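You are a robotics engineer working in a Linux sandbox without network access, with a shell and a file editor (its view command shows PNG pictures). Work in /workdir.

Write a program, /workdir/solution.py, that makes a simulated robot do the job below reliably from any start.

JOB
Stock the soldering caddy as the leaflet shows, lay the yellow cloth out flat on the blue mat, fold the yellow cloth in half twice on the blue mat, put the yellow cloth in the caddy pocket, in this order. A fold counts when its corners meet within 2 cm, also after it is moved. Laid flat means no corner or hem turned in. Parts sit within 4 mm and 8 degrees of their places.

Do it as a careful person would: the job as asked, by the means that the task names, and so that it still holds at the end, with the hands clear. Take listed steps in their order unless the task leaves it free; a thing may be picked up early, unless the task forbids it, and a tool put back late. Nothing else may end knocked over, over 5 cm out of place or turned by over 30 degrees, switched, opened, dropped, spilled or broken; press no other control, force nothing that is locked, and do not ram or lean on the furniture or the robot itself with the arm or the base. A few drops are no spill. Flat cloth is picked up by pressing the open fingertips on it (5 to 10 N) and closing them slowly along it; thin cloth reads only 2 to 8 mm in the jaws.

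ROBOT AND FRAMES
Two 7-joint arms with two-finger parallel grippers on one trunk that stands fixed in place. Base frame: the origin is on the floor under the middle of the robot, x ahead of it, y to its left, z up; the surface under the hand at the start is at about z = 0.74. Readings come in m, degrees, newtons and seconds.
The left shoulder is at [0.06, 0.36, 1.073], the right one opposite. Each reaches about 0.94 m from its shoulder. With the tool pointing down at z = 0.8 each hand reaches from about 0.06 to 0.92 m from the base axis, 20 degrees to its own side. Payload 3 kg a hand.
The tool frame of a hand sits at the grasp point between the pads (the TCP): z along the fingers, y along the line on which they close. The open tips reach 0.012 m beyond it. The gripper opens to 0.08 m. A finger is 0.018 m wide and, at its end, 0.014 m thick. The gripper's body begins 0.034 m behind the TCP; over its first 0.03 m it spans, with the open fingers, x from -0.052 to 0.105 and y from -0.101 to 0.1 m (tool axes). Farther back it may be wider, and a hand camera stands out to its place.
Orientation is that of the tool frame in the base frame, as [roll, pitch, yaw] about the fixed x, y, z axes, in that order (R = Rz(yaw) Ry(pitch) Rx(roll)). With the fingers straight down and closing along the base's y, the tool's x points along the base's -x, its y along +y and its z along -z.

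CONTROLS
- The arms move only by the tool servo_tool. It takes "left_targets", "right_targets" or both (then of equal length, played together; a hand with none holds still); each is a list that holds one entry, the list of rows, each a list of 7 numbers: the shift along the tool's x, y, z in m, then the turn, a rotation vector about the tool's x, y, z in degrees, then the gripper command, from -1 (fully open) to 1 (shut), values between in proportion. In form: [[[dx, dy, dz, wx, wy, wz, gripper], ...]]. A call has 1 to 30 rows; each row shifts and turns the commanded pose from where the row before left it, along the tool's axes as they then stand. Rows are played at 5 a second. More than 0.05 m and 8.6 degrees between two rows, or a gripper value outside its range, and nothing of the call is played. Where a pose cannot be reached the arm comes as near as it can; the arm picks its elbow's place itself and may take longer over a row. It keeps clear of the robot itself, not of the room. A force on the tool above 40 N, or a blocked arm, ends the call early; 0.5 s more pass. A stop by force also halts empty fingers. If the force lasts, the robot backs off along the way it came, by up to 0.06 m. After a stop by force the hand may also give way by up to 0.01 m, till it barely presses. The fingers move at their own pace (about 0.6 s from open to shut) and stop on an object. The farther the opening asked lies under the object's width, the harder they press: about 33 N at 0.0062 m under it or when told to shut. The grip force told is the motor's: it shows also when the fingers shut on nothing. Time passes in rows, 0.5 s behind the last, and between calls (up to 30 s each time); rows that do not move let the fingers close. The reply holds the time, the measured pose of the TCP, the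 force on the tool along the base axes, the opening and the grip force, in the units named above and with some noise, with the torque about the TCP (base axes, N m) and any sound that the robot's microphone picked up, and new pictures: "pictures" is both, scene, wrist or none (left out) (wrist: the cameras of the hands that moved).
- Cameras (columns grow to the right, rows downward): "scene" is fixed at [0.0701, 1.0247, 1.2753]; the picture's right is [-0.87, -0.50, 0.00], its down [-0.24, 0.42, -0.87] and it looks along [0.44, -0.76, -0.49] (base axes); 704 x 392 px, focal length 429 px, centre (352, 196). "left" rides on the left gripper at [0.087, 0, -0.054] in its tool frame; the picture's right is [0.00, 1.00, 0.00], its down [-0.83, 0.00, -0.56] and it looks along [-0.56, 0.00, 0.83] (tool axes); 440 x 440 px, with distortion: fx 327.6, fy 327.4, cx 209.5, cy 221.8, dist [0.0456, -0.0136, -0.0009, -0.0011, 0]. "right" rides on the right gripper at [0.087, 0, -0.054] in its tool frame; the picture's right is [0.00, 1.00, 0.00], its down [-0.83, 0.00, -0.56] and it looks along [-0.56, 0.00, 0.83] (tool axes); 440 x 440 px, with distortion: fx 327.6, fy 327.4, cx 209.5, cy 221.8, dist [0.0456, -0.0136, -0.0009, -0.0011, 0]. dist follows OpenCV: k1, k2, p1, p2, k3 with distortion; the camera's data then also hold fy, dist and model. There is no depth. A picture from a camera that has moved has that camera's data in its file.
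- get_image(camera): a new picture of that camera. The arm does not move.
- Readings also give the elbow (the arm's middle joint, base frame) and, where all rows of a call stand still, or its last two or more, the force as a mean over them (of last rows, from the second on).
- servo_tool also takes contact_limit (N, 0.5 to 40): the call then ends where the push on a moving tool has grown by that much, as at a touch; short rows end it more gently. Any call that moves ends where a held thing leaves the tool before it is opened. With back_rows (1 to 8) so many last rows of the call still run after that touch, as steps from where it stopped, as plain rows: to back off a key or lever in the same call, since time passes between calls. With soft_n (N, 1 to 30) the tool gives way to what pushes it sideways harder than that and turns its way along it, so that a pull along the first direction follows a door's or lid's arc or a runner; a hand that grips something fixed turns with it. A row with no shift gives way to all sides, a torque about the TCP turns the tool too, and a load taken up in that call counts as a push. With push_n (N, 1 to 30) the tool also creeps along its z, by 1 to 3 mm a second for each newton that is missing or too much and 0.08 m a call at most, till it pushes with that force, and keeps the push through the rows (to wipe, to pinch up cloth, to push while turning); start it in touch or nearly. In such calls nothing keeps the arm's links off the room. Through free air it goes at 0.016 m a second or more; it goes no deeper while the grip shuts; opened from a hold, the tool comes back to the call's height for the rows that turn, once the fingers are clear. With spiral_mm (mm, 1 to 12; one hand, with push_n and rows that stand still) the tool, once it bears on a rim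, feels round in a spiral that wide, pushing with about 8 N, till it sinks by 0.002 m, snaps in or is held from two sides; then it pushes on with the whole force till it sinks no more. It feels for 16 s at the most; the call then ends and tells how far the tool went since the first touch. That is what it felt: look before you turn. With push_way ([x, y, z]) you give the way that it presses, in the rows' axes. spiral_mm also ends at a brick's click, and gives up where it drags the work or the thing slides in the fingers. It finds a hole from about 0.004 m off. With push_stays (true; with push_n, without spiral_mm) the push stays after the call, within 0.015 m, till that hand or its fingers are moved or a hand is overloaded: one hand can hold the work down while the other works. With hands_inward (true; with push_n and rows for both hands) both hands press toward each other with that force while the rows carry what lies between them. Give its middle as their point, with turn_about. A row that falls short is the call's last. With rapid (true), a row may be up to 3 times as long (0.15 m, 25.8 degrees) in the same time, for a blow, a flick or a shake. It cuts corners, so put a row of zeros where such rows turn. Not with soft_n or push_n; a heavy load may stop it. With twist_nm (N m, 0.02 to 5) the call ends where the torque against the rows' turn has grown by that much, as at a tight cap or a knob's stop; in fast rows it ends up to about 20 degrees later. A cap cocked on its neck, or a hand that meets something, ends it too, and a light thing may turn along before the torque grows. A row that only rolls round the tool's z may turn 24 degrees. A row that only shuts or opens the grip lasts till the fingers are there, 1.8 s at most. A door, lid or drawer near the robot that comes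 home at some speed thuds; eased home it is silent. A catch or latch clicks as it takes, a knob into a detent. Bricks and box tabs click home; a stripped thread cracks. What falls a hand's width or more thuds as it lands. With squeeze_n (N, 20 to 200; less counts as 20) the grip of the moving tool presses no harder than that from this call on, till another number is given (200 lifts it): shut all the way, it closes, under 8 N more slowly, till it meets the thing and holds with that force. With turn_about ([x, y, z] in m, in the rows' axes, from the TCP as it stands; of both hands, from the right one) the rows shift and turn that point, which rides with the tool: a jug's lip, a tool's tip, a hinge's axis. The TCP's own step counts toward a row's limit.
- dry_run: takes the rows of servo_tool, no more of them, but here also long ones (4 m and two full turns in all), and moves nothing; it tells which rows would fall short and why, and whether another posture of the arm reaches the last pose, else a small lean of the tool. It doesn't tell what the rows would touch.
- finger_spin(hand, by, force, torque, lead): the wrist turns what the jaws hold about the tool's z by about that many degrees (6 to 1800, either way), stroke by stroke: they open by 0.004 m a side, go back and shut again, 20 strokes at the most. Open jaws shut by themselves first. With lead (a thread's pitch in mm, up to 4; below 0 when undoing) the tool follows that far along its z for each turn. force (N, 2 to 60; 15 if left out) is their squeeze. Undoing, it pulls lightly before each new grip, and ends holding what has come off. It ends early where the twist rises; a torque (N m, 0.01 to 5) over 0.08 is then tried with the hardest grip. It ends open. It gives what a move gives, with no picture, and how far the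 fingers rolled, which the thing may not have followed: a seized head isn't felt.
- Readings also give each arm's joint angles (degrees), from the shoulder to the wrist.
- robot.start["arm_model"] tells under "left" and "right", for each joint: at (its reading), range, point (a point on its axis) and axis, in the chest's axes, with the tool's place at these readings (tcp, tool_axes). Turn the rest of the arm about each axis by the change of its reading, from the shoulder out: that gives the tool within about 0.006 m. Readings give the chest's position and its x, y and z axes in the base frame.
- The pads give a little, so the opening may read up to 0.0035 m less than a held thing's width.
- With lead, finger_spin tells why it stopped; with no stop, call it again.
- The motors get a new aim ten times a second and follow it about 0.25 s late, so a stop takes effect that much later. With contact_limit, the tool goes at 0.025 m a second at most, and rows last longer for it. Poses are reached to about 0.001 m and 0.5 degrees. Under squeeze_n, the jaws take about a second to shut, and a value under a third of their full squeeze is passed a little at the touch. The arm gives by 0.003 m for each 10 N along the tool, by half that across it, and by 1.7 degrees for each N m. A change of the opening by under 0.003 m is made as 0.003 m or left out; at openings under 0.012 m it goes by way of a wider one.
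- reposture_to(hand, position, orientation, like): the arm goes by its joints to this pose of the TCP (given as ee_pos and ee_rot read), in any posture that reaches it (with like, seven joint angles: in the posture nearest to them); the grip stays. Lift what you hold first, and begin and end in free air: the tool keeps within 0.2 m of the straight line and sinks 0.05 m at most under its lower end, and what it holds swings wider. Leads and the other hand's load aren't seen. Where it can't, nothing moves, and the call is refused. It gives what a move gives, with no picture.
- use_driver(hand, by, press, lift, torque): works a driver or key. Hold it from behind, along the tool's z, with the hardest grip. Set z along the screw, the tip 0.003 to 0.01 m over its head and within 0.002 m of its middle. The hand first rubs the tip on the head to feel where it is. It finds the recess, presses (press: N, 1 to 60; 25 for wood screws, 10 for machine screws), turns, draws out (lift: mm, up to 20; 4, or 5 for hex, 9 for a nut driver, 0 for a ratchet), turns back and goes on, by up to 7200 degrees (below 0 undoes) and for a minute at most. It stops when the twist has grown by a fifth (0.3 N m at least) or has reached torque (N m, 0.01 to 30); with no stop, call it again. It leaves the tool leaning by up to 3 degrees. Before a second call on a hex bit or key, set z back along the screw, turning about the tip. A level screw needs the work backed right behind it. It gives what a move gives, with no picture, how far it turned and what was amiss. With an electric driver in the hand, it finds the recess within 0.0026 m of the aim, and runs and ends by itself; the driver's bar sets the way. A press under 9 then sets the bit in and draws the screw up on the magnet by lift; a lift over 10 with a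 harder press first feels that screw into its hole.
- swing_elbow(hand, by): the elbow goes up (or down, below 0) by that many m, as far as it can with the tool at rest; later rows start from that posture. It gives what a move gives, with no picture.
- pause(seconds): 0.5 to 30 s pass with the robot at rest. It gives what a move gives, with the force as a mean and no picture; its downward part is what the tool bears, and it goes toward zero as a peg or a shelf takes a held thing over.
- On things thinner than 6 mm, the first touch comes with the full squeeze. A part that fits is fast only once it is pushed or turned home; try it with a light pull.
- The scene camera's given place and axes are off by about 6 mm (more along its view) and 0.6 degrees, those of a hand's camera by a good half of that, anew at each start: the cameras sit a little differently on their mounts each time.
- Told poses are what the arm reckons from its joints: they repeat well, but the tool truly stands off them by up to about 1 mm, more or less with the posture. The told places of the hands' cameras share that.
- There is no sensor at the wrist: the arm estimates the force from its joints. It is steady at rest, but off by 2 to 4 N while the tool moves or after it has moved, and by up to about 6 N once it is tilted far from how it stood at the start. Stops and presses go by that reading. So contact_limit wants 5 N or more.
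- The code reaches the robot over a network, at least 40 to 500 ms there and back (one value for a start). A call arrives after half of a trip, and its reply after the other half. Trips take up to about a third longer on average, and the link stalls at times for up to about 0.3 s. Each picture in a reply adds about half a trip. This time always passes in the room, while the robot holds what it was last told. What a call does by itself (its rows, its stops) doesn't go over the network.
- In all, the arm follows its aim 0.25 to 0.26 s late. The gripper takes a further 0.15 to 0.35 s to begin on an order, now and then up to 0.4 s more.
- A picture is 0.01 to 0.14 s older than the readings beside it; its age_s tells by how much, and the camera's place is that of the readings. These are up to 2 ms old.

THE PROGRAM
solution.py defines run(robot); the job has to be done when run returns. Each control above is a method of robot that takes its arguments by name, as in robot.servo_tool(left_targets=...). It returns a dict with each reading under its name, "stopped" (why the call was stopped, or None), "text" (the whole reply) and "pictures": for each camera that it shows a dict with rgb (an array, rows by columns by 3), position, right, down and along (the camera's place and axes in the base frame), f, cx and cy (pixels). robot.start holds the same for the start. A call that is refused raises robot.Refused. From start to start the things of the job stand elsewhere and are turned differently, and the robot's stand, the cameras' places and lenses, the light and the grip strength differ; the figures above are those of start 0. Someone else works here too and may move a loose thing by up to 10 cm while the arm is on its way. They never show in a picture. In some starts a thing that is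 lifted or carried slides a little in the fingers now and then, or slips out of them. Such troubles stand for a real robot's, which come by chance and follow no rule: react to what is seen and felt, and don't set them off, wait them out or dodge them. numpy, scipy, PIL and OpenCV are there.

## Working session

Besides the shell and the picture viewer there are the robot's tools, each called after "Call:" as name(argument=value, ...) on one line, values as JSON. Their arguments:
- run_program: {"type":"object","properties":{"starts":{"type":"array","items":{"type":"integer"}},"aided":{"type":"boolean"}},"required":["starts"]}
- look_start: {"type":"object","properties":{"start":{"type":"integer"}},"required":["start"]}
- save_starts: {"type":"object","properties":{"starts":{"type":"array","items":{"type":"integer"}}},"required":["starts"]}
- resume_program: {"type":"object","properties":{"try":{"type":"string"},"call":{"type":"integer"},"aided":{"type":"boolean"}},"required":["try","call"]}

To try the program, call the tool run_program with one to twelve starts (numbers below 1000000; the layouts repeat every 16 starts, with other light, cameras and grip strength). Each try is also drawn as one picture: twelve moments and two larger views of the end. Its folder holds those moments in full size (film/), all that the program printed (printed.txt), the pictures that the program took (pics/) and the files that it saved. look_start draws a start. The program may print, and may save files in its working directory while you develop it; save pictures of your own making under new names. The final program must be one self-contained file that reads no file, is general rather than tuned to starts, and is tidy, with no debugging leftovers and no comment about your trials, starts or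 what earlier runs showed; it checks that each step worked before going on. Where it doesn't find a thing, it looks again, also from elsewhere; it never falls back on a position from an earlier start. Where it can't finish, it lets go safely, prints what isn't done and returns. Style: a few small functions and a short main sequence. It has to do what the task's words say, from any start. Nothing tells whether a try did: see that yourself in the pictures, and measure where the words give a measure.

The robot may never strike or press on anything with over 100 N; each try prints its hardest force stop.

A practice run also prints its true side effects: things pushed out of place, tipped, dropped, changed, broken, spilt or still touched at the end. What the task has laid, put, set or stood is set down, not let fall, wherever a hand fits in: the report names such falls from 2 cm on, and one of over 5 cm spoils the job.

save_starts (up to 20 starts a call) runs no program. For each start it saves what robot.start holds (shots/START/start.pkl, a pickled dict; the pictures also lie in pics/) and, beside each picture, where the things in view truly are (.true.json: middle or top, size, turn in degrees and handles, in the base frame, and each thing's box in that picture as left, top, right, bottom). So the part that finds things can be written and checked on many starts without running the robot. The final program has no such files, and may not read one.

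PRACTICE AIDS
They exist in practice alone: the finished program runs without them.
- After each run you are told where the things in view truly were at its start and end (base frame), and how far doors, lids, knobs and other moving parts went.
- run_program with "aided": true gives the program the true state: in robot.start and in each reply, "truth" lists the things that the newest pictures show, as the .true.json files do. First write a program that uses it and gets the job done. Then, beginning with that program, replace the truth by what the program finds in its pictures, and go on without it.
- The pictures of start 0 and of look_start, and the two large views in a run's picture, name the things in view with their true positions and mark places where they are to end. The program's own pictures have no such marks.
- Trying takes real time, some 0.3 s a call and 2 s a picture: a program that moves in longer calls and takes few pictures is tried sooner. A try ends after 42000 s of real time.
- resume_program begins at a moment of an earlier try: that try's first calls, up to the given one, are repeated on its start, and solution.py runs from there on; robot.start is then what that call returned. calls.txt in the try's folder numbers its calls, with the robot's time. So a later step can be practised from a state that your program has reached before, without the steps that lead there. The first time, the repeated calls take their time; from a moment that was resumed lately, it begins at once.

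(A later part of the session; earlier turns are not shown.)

View /workdir/v/m.png

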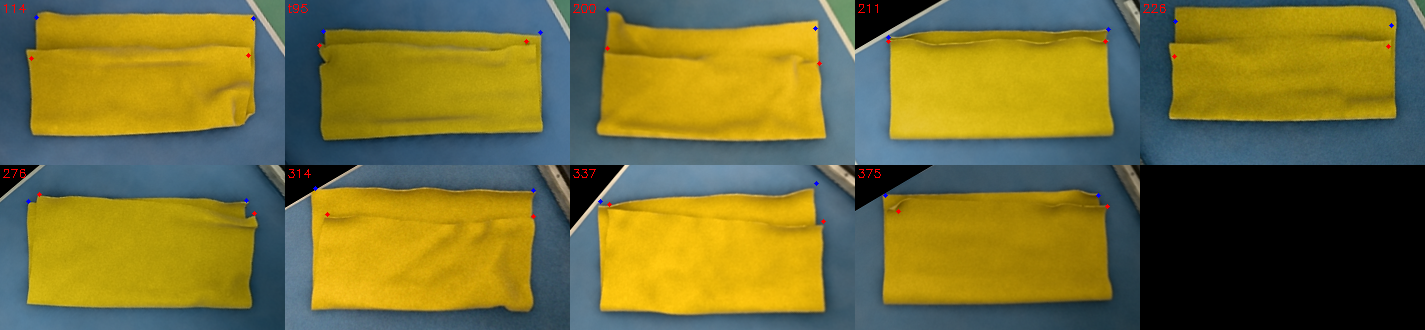

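```bash
cd /workdir && ls && wc -l src/*.py exp/*.py && cat src/a_core.py
```

```text
__pycache__
build.sh
exp
fake.py
m.py
off.py
pics
runs
seq.py
shots
solution.py
src
start0
t_dry.py
t_dry2.py
t_once.py
t_pin.py
t_place.py
t_plan.py
t_rel.py
t_smoke.py
top.py
v
   226 src/a_core.py
    52 src/b_view.py
    31 src/c_bench.py
    96 src/core0.py
   285 src/e_cloth.py
    66 src/e_shape.py
   317 src/f_cloth.py
   256 src/f_cloth_021.py
    34 src/view0.py
    17 exp/dbg.py
    20 exp/e1.py
    17 exp/e10.py
    33 exp/e11.py
    25 exp/e12.py
    17 exp/e13.py
    35 exp/e14.py
    20 exp/e15.py
    21 exp/e16.py
    32 exp/e17.py
    21 exp/e18.py
    32 exp/e2.py
    23 exp/e3.py
    72 exp/e4.py
    22 exp/e5.py
    83 exp/e6.py
     9 exp/e7.py
    28 exp/e8.py
    41 exp/e9.py
  1931 total
import itertools

import cv2
import numpy as np
from scipy import ndimage
from scipy.optimize import least_squares
from scipy.spatial.transform import Rotation

HANDS = ("left", "right")
SHOULDER = {"left": np.array([0.06, 0.36, 1.073]), "right": np.array([0.06, -0.36, 1.073])}
LENS = np.array([0.087, 0.0, -0.054])
UP = np.array([0.0, 0.0, 1.0])
DOWN = np.diag([-1.0, 1.0, -1.0])
MAT = 0.74


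# ---------------------------------------------------------------- geometry

def unit(v):
    return np.asarray(v, float) / max(np.linalg.norm(v), 1e-12)


def norm(v):
    return np.linalg.norm(v, axis=-1)


def turn(axis, degrees):
    return Rotation.from_rotvec(unit(axis) * degrees, degrees=True).as_matrix()


def heading(v):
    return np.degrees(np.arctan2(v[1], v[0]))


def toward(degrees):
    return np.array([np.cos(np.radians(degrees)), np.sin(np.radians(degrees))])


def across(v):
    """The level vector a quarter turn to the left of v."""
    return np.array([-v[1], v[0]])


def nearest(angle, to, period=360):
    return to + (angle - to + period / 2) % period - period / 2


def above(xy, height):
    return np.array([xy[0], xy[1], MAT + height])


def tool(yaw=0.0, pitch=0.0):
    """Fingers down and turned by yaw; a pitch above 0 swings the tips to the camera's side."""
    return turn(UP, yaw) @ turn([0, 1, 0], pitch) @ DOWN


def leaned(R, way, degrees):
    """R with the fingertips swung toward a level direction."""
    return turn([way[1], -way[0], 0], degrees) @ R


def easy_yaw(hand, p):
    """The yaw at which the last wrist joint is in the middle of its range."""
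    return heading(p[:2] - SHOULDER[hand][:2]) + (-45 if hand == "left" else 45)


def reach_left(hand, p, R=DOWN):
    """How far inside the arm's reach a pose lies (below 0: outside)."""
    wrist = p - 0.21 * R[:, 2] - SHOULDER[hand]
    return min(0.718 - np.hypot(norm(wrist[:2]) - 0.088, wrist[2]), norm(wrist[:2]) - 0.305)


def in_reach(hand, p, R):
    """The pose, leaned as little as the arm needs to get there."""
    out = unit(p[:2] - SHOULDER[hand][:2])
    tries = (leaned(R, out, lean) for lean in sorted(range(-30, 42, 2), key=abs))
    return p, next((S for S in tries if reach_left(hand, p, S) > 0.004), R)


def tip_depth(R, opening):
    """How far the fingertips reach below the TCP."""
    return abs(R[2]) @ [0.009, opening / 2 + 0.014, 0.012]


def arm_balls(hand, p, R):
    """Balls (middles, radii) that cover the forearm and the hand when the elbow is up."""
    shoulder, z = SHOULDER[hand], R[:, 2]
    top = p - 0.21 * z
    wrist = top - 0.088 * unit(top - shoulder - (top - shoulder) @ z * z)
    way, far = unit(wrist - shoulder), norm(wrist - shoulder)
    part = (far ** 2 + 0.327 ** 2 - 0.393 ** 2) / (2 * far)
    elbow = shoulder + part * way + np.sqrt(max(0.327 ** 2 - part ** 2, 0)) * unit(UP - way[2] * way)
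    body = p + np.array([[0, 0, -0.15], [0, 0.07, -0.07], [0, -0.07, -0.07], [-0.02, 0, -0.07], [0.095, 0, -0.067]]) @ R.T
    return np.r_[np.linspace(elbow, wrist, 7), [top], body], np.array([0.06] * 8 + [0.05, 0.032, 0.032, 0.032, 0.022])


def arms_apart(left, right):
    """The clearance between the arms at two poses."""
    (a, r), (b, s) = arm_balls("left", *left), arm_balls("right", *right)
    return (norm(a[:, None] - b) - r[:, None] - s).min()


# ---------------------------------------------------------------- moving

def split(hand, p, R):
    """A pose as place, lean and yaw, in which straight paths stay clear of the wrist's limits."""
    axis = np.cross(-UP, R[:, 2])
    lean = unit(axis) * np.degrees(np.arctan2(norm(axis), -R[2, 2]))
    flat = Rotation.from_rotvec(-lean, degrees=True).as_matrix() @ R @ DOWN
    return np.r_[p, lean[:2], nearest(heading(flat[:, 0]), easy_yaw(hand, p))]


def join(a):
    return a[:3], Rotation.from_rotvec([a[3], a[4], 0], degrees=True).as_matrix() @ tool(a[5])


class Rig:
    """The robot, moved by poses in the base frame."""

    def __init__(self, robot):
        self.robot, self.now = robot, robot.start
        self.opening = {hand: min(self.width(hand), 0.08) for hand in HANDS}
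        self.mount = {hand: np.zeros(6) for hand in HANDS}

    def pose(self, hand):
        angles = self.now[hand + "_ee_rot"]
        return np.array(self.now[hand + "_ee_pos"]), Rotation.from_euler("xyz", angles, degrees=True).as_matrix()

    def width(self, hand):
        return self.now[hand + "_grip_width"]

    def view(self, hand):
        reply = self.robot.get_image(camera=hand)
        note_truth(reply)  #DEV
        return View(reply["pictures"][hand], self.mount[hand])

    def rows(self, hand, track):
        (p, R), rows = self.pose(hand), []
        for q, S, opening in track:
            spin = Rotation.from_matrix(R.T @ S).as_rotvec(degrees=True)
            rows.append([float(v) for v in (*R.T @ (q - p), *spin, np.clip(1 - opening / 0.04, -1, 1))])
            p, R = q, S
        return [rows]

    def play(self, tracks, **options):
        """Plays one (place, axes, opening) per row and hand; tells why it was stopped, if it was."""
        rows = {hand + "_targets": self.rows(hand, track) for hand, track in tracks.items()}
        self.now = self.robot.servo_tool(**rows, **options)
        self.opening.update({hand: track[-1][2] for hand, track in tracks.items()})
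        note_truth(self.now)  #DEV
        if self.now["stopped"]: log("  STOP", self.now["t"], self.now["stopped"][:150])  #DEV
        return self.now["stopped"]

    def tracks(self, ways, speed):
        """Rows through each hand's goals (place, axes or None[, opening]), the hands keeping step."""
        at = {h: np.r_[split(h, *self.pose(h)), self.opening[h]] for h in ways}
        tracks = {h: [] for h in ways}
        for goals in zip(*ways.values()):
            to = {h: np.r_[np.r_[g[0], at[h][3:6]] if g[1] is None else split(h, *g[:2]), g[2] if g[2:] else at[h][6]]
                  for h, g in zip(ways, goals)}
            steps = max(max(norm((to[h] - at[h])[:3]) * 5 / speed, norm((to[h] - at[h])[3:6]) / 7, 1) for h in ways)
            for s, h in itertools.product(np.linspace(0, 1, int(np.ceil(steps)) + 1)[1:], ways):
                a = at[h] + s * (to[h] - at[h])
                tracks[h].append((*join(a), a[6]))
            at = to
        return tracks

    def move(self, ways, speed=0.2, **options):
        """Moves through the goals; tells why it was stopped, if it was."""
        ways = {hand: list(goals) for hand, goals in ways.items()}
        tracks = self.tracks(ways, speed)
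        while any(tracks.values()):
            if self.play({h: track[:30] for h, track in tracks.items()}, **options):
                return self.now["stopped"]
            tracks = {h: track[30:] for h, track in tracks.items()}
            if any(tracks.values()) and not all(self.is_at(h, *tracks[h][0][:2], 0.0499, 8.5) for h in tracks):
                back = self.tracks({h: [track[0]] for h, track in tracks.items()}, speed)
                tracks = {h: back[h] + tracks[h][1:] for h in tracks}
                log("  LAG", self.now["t"], len(back[next(iter(back))]))  #DEV

    def is_at(self, hand, p, R, gap=0.003, degrees=1.5):
        q, S = self.pose(hand)
        return norm(q - p) < gap and np.degrees(Rotation.from_matrix(S.T @ R).magnitude()) < degrees

    def go(self, ways, speed=0.24):
        """Moves through free air and makes up for what fell short; tells whether the hands got there."""
        ends = {h: [track[-1]] for h, track in self.tracks(ways, speed).items()}
        for attempt in range(3):
            if self.move(ends if attempt else ways, speed):
                return False
            if all(self.is_at(h, *ends[h][0][:2]) for h in ends):
                return True
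            log("  SHORT", self.now["t"], {h: np.round(split(h, *self.pose(h)) - split(h, *ends[h][0][:2]), 3).tolist() for h in ends})  #DEV
        return False

    def can_reach(self, ways):
        """Whether the arms get through the goals, each other and their own limits counted."""
        tracks = {h: track[(len(track) - 1) % 4::4] for h, track in self.tracks(ways, 0.24).items()}
        try:
            text = self.robot.dry_run(**{h + "_targets": self.rows(h, track[-30:]) for h, track in tracks.items()})["text"]
        except self.robot.Refused as why:
            log("  REFUSED", why)  #DEV
            return False
        if "every row is in reach" not in text: log("  dry", text[:400].replace("\n", " "))  #DEV
        return "every row is in reach" in text

    def unwind(self, hand):
        """Brings an elbow that has swung aside back up; the hand must be in free air."""
        angles, (p, R) = self.now[hand + "_joint angles"], self.pose(hand)
        if abs(angles[2]) < 25 and abs(angles[4]) < 25:
            return
        side, out = 1 if hand == "right" else -1, heading(p[:2] - SHOULDER[hand][:2])
        like = [side * out, 0, 0, 120, 0, 60, side * (out - split(hand, p, R)[5])]
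        try:
            self.now = self.robot.reposture_to(hand=hand, position=self.now[hand + "_ee_pos"], orientation=self.now[hand + "_ee_rot"],
                                               like=[float(a) for a in like])
            log("  unwind", hand, angles, self.now[hand + "_joint angles"])  #DEV
        except self.robot.Refused as why:
            log("  unwind refused", why)  #DEV
            pass

    def lift(self, hands, height):
        """Takes the hands straight up to at least this height over the mat."""
        self.move({h: [(np.maximum(self.pose(h)[0], [-9, -9, MAT + height]), None)] for h in hands})
```

```bash
cd /workdir && cat src/b_view.py src/c_bench.py src/e_shape.py
```

```text
# ---------------------------------------------------------------- seeing

class View:
    """A hand camera's picture; mount corrects the camera's told place (shift and turn, in its own axes)."""

    def __init__(self, shot, mount):
        self.rgb, self.shot = shot["rgb"], shot
        told = np.c_[shot["right"], shot["down"], shot["along"]]
        self.R = (Rotation.from_matrix(told) * Rotation.from_rotvec(mount[3:])).as_matrix()
        self.at = shot["position"] + told @ mount[:3]
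        self.K = np.array([[shot["f"], 0, shot["cx"]], [0, shot.get("fy", shot["f"]), shot["cy"]], [0, 0, 1]])
        self.dist = np.array(shot.get("dist", np.zeros(5)), float)

    def pixels(self, points):
        c = (points - self.at) @ self.R
        x, y = (np.clip(c[..., i] / np.maximum(c[..., 2], 1e-6), -1.5, 1.5) for i in (0, 1))
        k1, k2, p1, p2, _ = self.dist
        r2 = x * x + y * y
        gain = 1 + r2 * (k1 + k2 * r2)
        u = x * gain + 2 * p1 * x * y + p2 * (r2 + 2 * x * x)
        v = y * gain + p1 * (r2 + 2 * y * y) + 2 * p2 * x * y
        return np.stack([u * self.K[0, 0] + self.K[0, 2], v * self.K[1, 1] + self.K[1, 2]], -1)

    def rays(self, pixels):
        flat = cv2.undistortPoints(np.array(pixels, float).reshape(-1, 1, 2), self.K, self.dist)[:, 0]
        return np.c_[flat, np.ones(len(flat))] @ self.R.T

    def on_level(self, pixels, z):
        rays = self.rays(pixels)
        return self.at + rays * ((z - self.at[2]) / rays[:, 2:])


def camera_at(place, yaw=0.0, pitch=34.0):
    """The tool pose that puts the hand's camera at a place; at the usual pitch it looks straight down."""
    R = tool(yaw, pitch)
    return place - R @ LENS, R


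def channels(view):
    return cv2.GaussianBlur(view.rgb.astype(np.float32), (0, 0), 0.7).transpose(2, 0, 1)


def yellow(view):
    r, g, b = channels(view)
    return (np.minimum(r, g) - b > 0.35 * r + 4) & (g > 0.62 * r) & (r > 0.9 * g)


def blue(view):
    r, g, b = channels(view)
    return (b > 1.15 * r + 3) & (g > r)


# ---------------------------------------------------------------- the bench

class Bench:
    """Where things stand. corner: the mat's near edge in line with the board's right end."""

    def __init__(self, board):
        self.corner = board + [-0.185, -0.25]
        self.pocket = board + [0.0, -0.129]
        self.obstacles = np.zeros((0, 2))

    def note_obstacles(self, view):
        """Notes what stands on the mat behind the free strip."""
        grid = self.corner + np.mgrid[0.345:0.5:0.005, -0.3:0.1:0.005].reshape(2, -1).T
        free = cv2.morphologyEx((blue(view) | yellow(view)).astype(np.uint8), cv2.MORPH_CLOSE, np.ones((5, 5)))
        u, v = view.pixels(np.c_[grid, np.full(len(grid), MAT)]).T
        self.obstacles = grid[ndimage.map_coordinates(free, [v, u], order=0, cval=1) == 0]

    def room_for_hand(self, p, R):
        if not len(self.obstacles):
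            return 0.1
        x, y = ((self.obstacles - p[:2]) @ R[:2, :2]).T
        boxes = ((0, 0.028, 0.102), (0.038, 0.09, 0.02))
        return min(np.maximum(abs(x - middle) - a, abs(y) - b).min() for middle, a, b in boxes) + 0.008

    def room_for_finger(self, xy):
        x, y = xy - self.corner
        return min(x + 0.008, max(-y - 0.006, 0.04 - x, x - 0.33))

    def room_for_cloth(self, corners):
        x, y = (corners - self.corner).T
        return min(x.min() - 0.005, -y.max() - 0.02, y.min() + 0.405, 0.4 - x.max())
# ---------------------------------------------------------------- the cloth: its shape

SIDE = 0.295
STEP = 0.002


class Shape:
    """The cloth's outline on the mat, counterclockwise in even steps, with its tips."""

    def __init__(self, points):
        ring = np.r_[points, points[:1]]
        along = np.r_[0, np.cumsum(norm(np.diff(ring, axis=0)))]
        ring = np.stack([np.interp(np.arange(0, along[-1], STEP), along, c) for c in ring.T], 1)
        area = cv2.contourArea(ring.astype(np.float32), oriented=True)
        self.ring = ndimage.gaussian_filter1d(ring if area > 0 else ring[::-1], 0.7, axis=0, mode="wrap")
        self.area, self.middle = abs(area), ring.mean(0)
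        back, ahead = (np.roll(self.ring, k, 0) - self.ring for k in (12, -12))
        angle = (heading(back.T) - heading(ahead.T)) % 360
        self.tips = list(np.nonzero((angle == ndimage.minimum_filter1d(angle, 21, mode="wrap")) & (angle < 140))[0])

    def __getitem__(self, index):
        return self.ring[index % len(self.ring)]

    def between(self, i, j):
        return self[np.arange(i, j + np.sign(j - i), np.sign(j - i))]

    def line(self, i, j):
        """A point of the outline between two indices, and the outward normal there."""
        points = self.between(min(i, j), max(i, j))
        half = len(points) // 2
        return points.mean(0), -across(unit(points[-half:].mean(0) - points[:half].mean(0)))

    def waviness(self, i, j):
        points = self.between(i, j)
        return abs((points - points[0]) @ across(unit(points[-1] - points[0]))).max()

    def corner(self, i):
        """Where the hems at a tip would meet, and how much (0 to 1) the tip looks like a flat corner."""
        (a, m), (b, n) = self.line(i - 28, i - 7), self.line(i + 7, i + 28)
        if abs(m @ n) > 0.8:
            return self[i], 0.0
        meet = np.linalg.solve([m, n], [a @ m, b @ n])
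        missing = norm(self.between(i - 8, i + 8) - meet).min()
        wavy = sum(self.waviness(i + 2 * s, i + 55 * s) for s in (-1, 1))
        return meet, np.exp(-(m @ n / 0.33) ** 2 - (missing / 0.012) ** 2 - (wavy / 0.028) ** 2)

    def rectangle(self, u):
        """The corners near left, far left, far right and near right, u being the way from near to far."""
        ends = [int(np.argmax(self.ring @ (a * u + b * across(u)))) for a, b in ((-1, 1), (1, 1), (1, -1), (-1, -1))]
        return np.array([self.corner(i)[0] for i in ends]), ends

    def is_flat(self, u):
        corners, ends = self.rectangle(u)
        sides = norm(corners - np.roll(corners, 1, 0))
        missing = [norm(self.ring - c).min() for c in corners]
        dents = [self.waviness(i, i + (j - i) % len(self.ring)) if i != j else 1 for i, j in zip(ends, np.roll(ends, 1))]
        log("  flat?", self.area / SIDE ** 2, sides, np.array(missing), np.array(dents))  #DEV
        return self.area > 0.945 * SIDE ** 2 and abs(sides - SIDE).max() < 0.022 and max(missing) < 0.01 and max(dents) < 0.018


def cloth_in(view):
    outlines, _ = cv2.findContours(yellow(view).astype(np.uint8), cv2.RETR_EXTERNAL, cv2.CHAIN_APPROX_NONE)
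    points = view.on_level(max(outlines, key=cv2.contourArea)[:, 0], MAT + 0.002)[:, :2]
    return Shape(points)
```

```bash
cd /workdir && cat src/f_cloth.py
```

```text
def look_at_cloth(rig, bench):
    rig.lift(HANDS, 0.16)
    rig.go({"left": [(above(bench.corner + [0.14, 0.24], 0.3), tool(-60), 0.08)]})
    rig.go({"right": [(*camera_at(above(bench.corner + [0.075, -0.2], 0.47), 0, 10), 0.08)]})
    for hand in HANDS:
        rig.unwind(hand)
    view = rig.view("right")
    bench.note_obstacles(view)
    cl("state")  #DEV
    return cloth_in(view)


# ---------------------------------------------------------------- the cloth: taking it and laying it

BITE, GAP, INSET = 0.045, 0.008, 0.015
THICK = 0.002


class Pinch:
    """A grip on the cloth's edge: one finger on the mat outside it, the other on the cloth."""

    def __init__(self, hand, point, normal, to_partner, layers=1):
        self.hand, self.point, self.normal, self.layers = hand, point, normal, layers
        inward = across(normal) * np.sign(across(normal) @ to_partner)
        self.yaw = heading(inward)
        self.upright = leaned(tool(self.yaw), inward, np.interp(norm(to_partner), [0.13, 0.22], [14 if hand == "left" else 22, 0]))
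        self.R = leaned(self.upright, -normal, 0.4 + 1.6 * layers)
        self.start, self.end = point - normal * (BITE - GAP) / 2, point - normal * (BITE - 0.006)

    def pose(self, xy, height, turned=0.0):
        """The pose that has the shut fingertips at a height over the mat."""
        p, R = in_reach(self.hand, above(xy, height + 0.012), turn(UP, turned) @ self.upright)
        return above(xy, height + tip_depth(R, 0.002)), R

    def pressing(self, height):
        return in_reach(self.hand, above(self.start, height + THICK * self.layers + tip_depth(self.R, BITE + GAP)), self.R)

    def margin(self, bench):
        """The least room that the reach, the leaflet, the board and the mat's edge leave to this grip."""
        p, finger = above(self.start, 0.014), self.point + self.normal * (GAP + 0.014)
        wrist = abs(nearest(self.yaw - easy_yaw(self.hand, p), 0))
        reach = min(reach_left(self.hand, above(xy, 0.014), self.R) for xy in (self.start, self.end))
        return min(reach + 0.01, bench.room_for_hand(p, self.R), bench.room_for_finger(finger), (150 - wrist) / 1000)

    def stretch(self):
        """How far the arm is out beyond the folded postures in which a pressing hand chatters."""
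        return norm(self.end - 0.21 * self.R[:2, 2] - SHOULDER[self.hand][:2]) - 0.47


def edge_grips(left, right, outward, layers):
    """Both hands' grips on the edge between two corners."""
    along = unit(left - right)
    normal = across(along) * np.sign(across(along) @ outward)
    left, right = left - along * INSET, right + along * INSET
    return [Pinch("left", left, normal, right - left, layers), Pinch("right", right, normal, left - right, layers)]


def elbow_room(grips):
    return min(arms_apart(*((above(xy, 0.014), g.R) for g, xy in zip(grips, places)))
               for places in ([g.start for g in grips], [g.end for g in grips]))


def come_over(rig, grips):
    """Brings the open hands just over their grips, the left one from its own side."""
    for g in grips[::-1]:
        p, R = g.pressing(0.1)
        aside = [0, 0.12, 0.03] if g.hand == "left" and len(grips) > 1 else 0
        if not rig.go({g.hand: [in_reach(g.hand, p + aside, g.R) + (BITE + GAP,)]}):
            return False
    return rig.go({g.hand: [g.pressing(height) for height in (0.08, 0.035, 0.02, 0.012, 0.008)] for g in grips})


def pinch_up(rig, grips):
    """Presses the open fingers on the cloth's edge and shuts them slowly; tells whether all hands hold it."""
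    hands, floor = [g.hand for g in grips], THICK * grips[0].layers
    if not come_over(rig, grips):
        return False
    for attempt in range(3):
        wide = min(BITE + GAP, max(rig.width(hand) for hand in hands))
        openings = np.r_[[wide] * (2 if attempt else 5), np.arange(wide - 0.005, 0.011 + floor, -0.005), [0.01 + floor] * 2]
        shifts = (wide - np.r_[wide, wide, openings[:-2]]) / 2
        stop = rig.play({g.hand: [(rig.pose(g.hand)[0] - np.r_[g.normal, 0] * s, rig.pose(g.hand)[1], opening)
                                  for s, opening in zip(shifts, openings)] for g in grips}, push_n=7)
        if not stop or max(rig.width(hand) for hand in hands) < 0.026:
            break
    rig.play({hand: [(rig.pose(hand)[0] + UP * 0.001, rig.pose(hand)[1], 0)] * 4 for hand in hands}, pictures=PICS)
    say(rig, "pinched stretch %s" % np.round([g.stretch() for g in grips], 2), hands)  #DEV
    return all(rig.width(hand) > 0.0009 for hand in hands)


class Carry:
    """Both hands holding the cloth; they move as a pair, given by its middle and the heading from right to left."""

    def __init__(self, rig, grips):
        self.rig, self.grips = rig, grips
        left, right = (rig.pose(g.hand)[0][:2] if rig else g.end for g in grips)
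        self.start, self.half, self.line = (left + right) / 2, norm(left - right) / 2, nearest(heading(left - right), 80)

    def poses(self, middle, height, line):
        return [g.pose(middle + toward(line) * self.half * side, height, line - self.line) for g, side in zip(self.grips, (1, -1))]

    def move(self, stages, speed, **options):
        return self.rig.move(dict(zip(HANDS, zip(*(self.poses(*stage) for stage in stages)))), speed, **options)

    def lift(self, over, to, height, line):
        """Peels the cloth off the mat and takes it, hanging, to a place."""
        over = (self.start + over) / 2
        stages = [(self.start, 0.04, self.line), (over, height * 0.7, self.line)]
        stages += [(over + (to - over) * s, height + 0.02, self.line + (line - self.line) * s) for s in (0.2, 0.4, 0.6, 0.8, 1)]
        self.move(stages + [(to, height, line)] * 3, 0.18, pictures=PICS)

    def tighten(self, middle, height, line):
        """Parts the hands till the cloth between them is taut."""
        track, before = [], self.half
        for self.half in np.arange(before, min(before + 0.07, 0.175) + 0.003, 0.0025):
            track.append([pose + (0,) for pose in self.poses(middle, height, line)])
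        stop = self.rig.play(dict(zip(HANDS, zip(*track))), contact_limit=6)
        self.half = norm(self.rig.pose("left")[0] - self.rig.pose("right")[0]) / 2 - 0.003
        say(self.rig, "tightened %.3f to %.3f" % (2 * before, 2 * self.half))  #DEV

    def lay(self, hem, way, length, laid, line, floor=0.0, drag=0.05):
        """Lays so much of the hanging length along a way, the trailing hem ending at a place."""
        top = floor + length
        stages = [(hem - way * drag, top + 0.012), (hem - way * (drag - 0.04), top - 0.008), (hem + way * (laid + 0.025), top - laid - 0.01)]
        self.move([stage + (line,) for stage in stages], 0.12, pictures=PICS)

    def is_flipped(self, way, line):
        """Whether the held hem ends turned over when it is laid along a way."""
        return turn(UP, line - self.line)[:2, :2] @ sum(g.normal for g in self.grips) @ way < 0


def let_go(rig, hands, way, flipped):
    """Opens the fingers so that the hem between them unrolls along the way."""
    say(rig, "let go flipped %s way %s" % (flipped, way.round(2)), hands)  #DEV
    if flipped:
        steps = [(0, 0, 0.03), (0, 0, 0.03)] + [(s, 0, 0.03) for s in np.arange(0.014, BITE + 0.03, 0.012)]
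    else:
        opening = np.linspace(0.02, BITE + GAP, 6)
        steps = [(s / 2, 0, w) for s, w in zip(np.r_[0, 0, opening], np.r_[opening, opening[-1], opening[-1]])]
    steps += [(steps[-1][0], up, steps[-1][2]) for up in (0.02, 0.05)]
    poses = {hand: rig.pose(hand) for hand in hands}
    rig.play({hand: [(p + np.r_[way * s, up + tip_depth(R, opening) - tip_depth(R, 0.002)], R, opening) for s, up, opening in steps]
              for hand, (p, R) in poses.items()}, pictures=PICS)


def drop(rig, grips):
    """Opens the hands after a pinch that failed."""
    log("  PINCH FAILED")  #DEV
    rig.play({g.hand: [(rig.pose(g.hand)[0] + UP * up, rig.pose(g.hand)[1], 0.03) for up in (0.003, 0.004, 0.005, 0.02, 0.05)] for g in grips})


def corners_of(middle, u, deep, wide):
    """Near left, far left, far right and near right."""
    return np.array([middle + u * deep / 2 * a + across(u) * wide / 2 * b for a, b in ((-1, 1), (1, 1), (1, -1), (-1, -1))])


def place_margins(bench, middle, way, deep, wide, side, layers):
    """The room for laying a piece of this size along a way and then taking it by a side (1: far, 0: left)."""
    u = way * np.sign(way[0])
    corners = corners_of(middle, u, deep, wide)
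    yield bench.room_for_cloth(corners)
    for along, lean in ((deep / 2 - 0.03, 0.05), (-deep / 2 - 0.02, 0.1)):
        for hand, aside in zip(HANDS, (wide / 2 - INSET, INSET - wide / 2)):
            yield reach_left(hand, above(middle + way * along + across(u) * aside, 0.03)) + lean
    grips = edge_grips(corners[side], corners[side + 1], corners[side] - middle, layers)
    yield from (min(g.margin(bench), g.stretch() / 2 + 0.02) for g in grips)
    yield elbow_room(grips) - 0.035
    carry = Carry(None, edge_grips(corners[1], corners[2], u, 1))
    for along, height in ((deep / 2 - 0.03, 0.01), (-deep / 2 - 0.02, 0.1)):
        yield arms_apart(*carry.poses(middle + way * along, height, carry.line)) - 0.035


def best_place(bench, headings, *piece):
    """The middle and the way of laying that leave the most room."""
    best, most = None, -1.0
    for x, y, angle in itertools.product(np.arange(0.14, 0.3, 0.0125), np.arange(-0.26, -0.09, 0.0125), headings):
        place, least = (bench.corner + [x, y], toward(angle)), 1.0
        for margin in place_margins(bench, *place, *piece):
            least = min(least, margin)
            if least <= most:
                break
        else:
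            best, most = place, least
    log("  place", best[0] - bench.corner, heading(best[1]), np.round(list(place_margins(bench, *best, *piece)), 3))  #DEV
    return best


# ---------------------------------------------------------------- the cloth: laying it flat

def sweep(rig, bench, shape, tried):
    """Lifts the cloth by a tip with one hand and draws it out, so that a corner of it trails."""
    grips = []
    for i, hand, side in itertools.product(shape.tips or [0], HANDS, (1, -1)):
        out = shape.line(i - 15, i + 15)[1]
        grip = Pinch(hand, shape[i] - out * 0.004, out, across(out) * side)
        worth = shape.corner(i)[1] + 8 * norm(shape[i] - shape.middle) - sum(norm(shape[i] - p) < 0.06 for p in tried)
        worth += 0.2 * (hand == "right") - abs(nearest(grip.yaw - easy_yaw(hand, above(shape[i], 0)), 0)) / 1000
        grips.append((worth + 30 * min(grip.margin(bench), 0) + 15 * min(grip.stretch(), 0), grip))
    grip = max(grips, key=lambda pair: pair[0])[1]
    hand, row = grip.hand, min(0.29, 0.58 - bench.corner[0])
    end, way = (bench.corner + [row, -0.37], toward(-87)) if hand == "right" else (bench.corner + [row - 0.14, -0.07], toward(125))
    log("  sweep", hand, grip.point)  #DEV
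    if hand == "left":
        rig.go({"right": [(above(bench.corner + [0.12, -0.56], 0.36), tool(0))]})
    if not pinch_up(rig, [grip]):
        drop(rig, [grip])
        return tried + [grip.point]
    R = tool(nearest(grip.yaw + heading(way) - heading(grip.normal), easy_yaw(hand, above(end, 0)), 180))
    back = max(s for s in np.arange(0.1, 0.34, 0.02) if s < 0.11 or reach_left(hand, above(end - way * s, 0.36)) > -0.1)
    rig.go({hand: [(above(grip.end, 0.06), None), in_reach(hand, above(shape.middle, 0.3), grip.R), in_reach(hand, above(end - way * back, 0.38), R)]})
    rig.move({hand: [in_reach(hand, above(end - way * back * s, z), R) for s, z in ((0.85, 0.31), (0.55, 0.19), (0.1, 0.045), (0, 0.03))]})
    let_go(rig, [hand], way, False)
    return [end + way * BITE / 2]


def spread_choices(shape):
    """Pairs of places on the outline to lift the cloth by, each with its worth; the first is a corner."""
    looks = {i: shape.corner(i)[1] for i in shape.tips}
    for i, s in itertools.product(shape.tips, (-1, 1)):
        first = shape.line(i + 2 * s, i + 14 * s)
        for k in range(60, 200):
            j = i + k * s
            length, other = norm(shape[j] - shape[i]), looks.get(j % len(shape.ring))
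            if other is not None and -0.06 < length - SIDE < 0.02:
                worth = looks[i] + other + (0.2 + looks[i] * other) * np.exp(-((length - SIDE + 0.005) / 0.02) ** 2)
                yield worth - 8 * shape.waviness(i, j), first, shape.line(j - 14 * s, j - 2 * s)
            elif k % 4 == 0 and 0.14 < length < 0.28 and shape.waviness(j - 14, j + 14) < 0.008:
                worth = 1.5 * looks[i] - 2 * abs(length - 0.22) - 10 * shape.waviness(j - 14, j + 14)
                yield worth - 5 * shape.waviness(i, j), first, shape.line(j - 9, j + 9)


def plan_spread(shape, bench, tried):
    """The best two grips that the hands can take, and the hand that has the corner."""
    plans = []
    for (worth, *places), hands in itertools.product(spread_choices(shape), (HANDS, HANDS[::-1])):
        apart = places[0][0] - places[1][0]
        grips = sorted((Pinch(h, *place, apart * s) for h, place, s in zip(hands, places, (-1, 1))), key=lambda g: g.hand)
        line = nearest(heading(grips[0].end - grips[1].end), 80)
        if -5 < line < 175:
            worth -= abs(line - 90) / 400 + sum(0.25 * (norm(g.point - p) < 0.05) for g in grips for p in tried)
            plans.append((worth + 6 * sum(min(g.stretch(), 0) for g in grips), grips, hands[0]))
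    for worth, grips, lead in sorted(plans, key=lambda plan: -plan[0]):
        if worth > -0.3 and min(g.margin(bench) for g in grips) > 0 and elbow_room(grips) > 0.055:
            log("  plan", worth, lead, np.array([g.point for g in grips]), elbow_room(grips))  #DEV
            return grips, lead


def spread(rig, shape, place, tried, grips, lead):
    """Lifts the cloth with both hands till it hangs free, and lays it down from far to near."""
    if not pinch_up(rig, grips):
        drop(rig, grips)
        return tried + [g.point for g in grips] * 2
    carry, (middle, way) = Carry(rig, grips), place
    line, length = heading(-way) + 90, SIDE - BITE
    carry.lift(shape.middle, middle - way * 0.1, length + 0.04, line)
    carry.tighten(middle - way * 0.1, length + 0.04, line)
    rest = max(SIDE / 2 - INSET - carry.half - 0.015, 0)
    end = middle + way * (SIDE / 2 - BITE) + toward(line) * (rest if lead == "left" else -rest)
    length += min(rest, 0.025)
    carry.lay(end - way * length, way, length, length - 0.045, line)
    carry.move([(end, 0.007, line)], 0.1)
    let_go(rig, HANDS, way, carry.is_flipped(way, line))
    return [rig.pose(hand)[0][:2] for hand in HANDS]


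def lay_flat(rig, bench):
    """Works the cloth open step by step; gives its shape once it lies flat where it can be folded."""
    tried, place = [], None
    for attempt in range(TRIES):
        shape = look_at_cloth(rig, bench)
        place = place or best_place(bench, range(180, 201, 4), SIDE, SIDE, 1, 1)
        if shape.is_flat(-place[1]):
            return shape, -place[1]
        plan = shape.area > 0.3 * SIDE ** 2 and plan_spread(shape, bench, tried)
        tried = spread(rig, shape, place, tried, *plan) if plan else sweep(rig, bench, shape, tried)


# ---------------------------------------------------------------- the cloth: folding it

def corner_below(rig, hand, way, outward):
    """The corner of the cloth's lower half that a hand is about to reach."""
    view, p = rig.view(hand), rig.pose(hand)[0][:2]
    shape = cloth_in(view)
    near = (norm(shape.ring - p) < 0.13) & ((shape.ring - p) @ way > 0.02)
    return shape.ring[np.argmax(np.where(near, shape.ring @ (way + outward), -9))]


def fold(rig, shape, grips, place):
    """Lifts the cloth by an edge, lays its lower half one way and the held half back onto it."""
    if not pinch_up(rig, grips):
        return drop(rig, grips)
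    carry, (middle, way), stack = Carry(rig, grips), place, 2 * THICK * grips[0].layers
    hem, line, length = middle + way * SIDE / 4, nearest(heading(way) + 90, 90, 180), SIDE - BITE
    carry.lift(shape.middle, hem + way * 0.05, length + 0.012, line)
    carry.lay(hem, -way, length, SIDE / 2 - 0.015, line)
    carry.move([(hem - way * back, height + stack, line) for back, height in ((0.13, 0.098), (0.1, 0.083), (0.075, 0.058))], 0.12)
    corners = [corner_below(rig, hand, way, toward(line) * side) for hand, side in zip(HANDS, (1, -1))]
    log("  below", hem, np.array(corners)); cl("  true")  #DEV
    end, line = np.mean(corners, 0) - way * REACH, nearest(heading(corners[0] - corners[1]), line)
    carry.move([(end - way * 0.03, 0.028 + stack, line), (end - way * 0.012, 0.01 + stack, line), (end, 0.003 + stack, line)], 0.08, pictures=PICS)
    let_go(rig, HANDS, way, carry.is_flipped(way, line))
    return corners


def into_pocket(rig, bench, shape, grips):
    if not pinch_up(rig, grips):
        return drop(rig, grips)
    carry, way, length = Carry(rig, grips), np.array([-1.0, 0.0]), SIDE / 2 - BITE
    hem = bench.pocket + [SIDE / 4 - 0.008, -0.008]
    carry.lift(shape.middle, hem - way * 0.02, length + 0.05, 90)
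    carry.lay(hem, way, length, length - 0.04, 90, floor=0.02, drag=0.025)
    carry.move([(hem + way * length, 0.028, 90)], 0.08, pictures=PICS)
    steps = [(0, 0, 0.03), (0, 0, 0.03), (0.012, 0, 0.03), (0.024, 0.003, 0.03), (0.036, 0.007, 0.03), (0.046, 0.02, 0.03), (0.046, 0.05, 0.03)]
    rig.play({h: [(rig.pose(h)[0] + np.r_[way * s, up], rig.pose(h)[1], opening) for s, up, opening in steps] for h in HANDS}, pictures=PICS)
    return True
```

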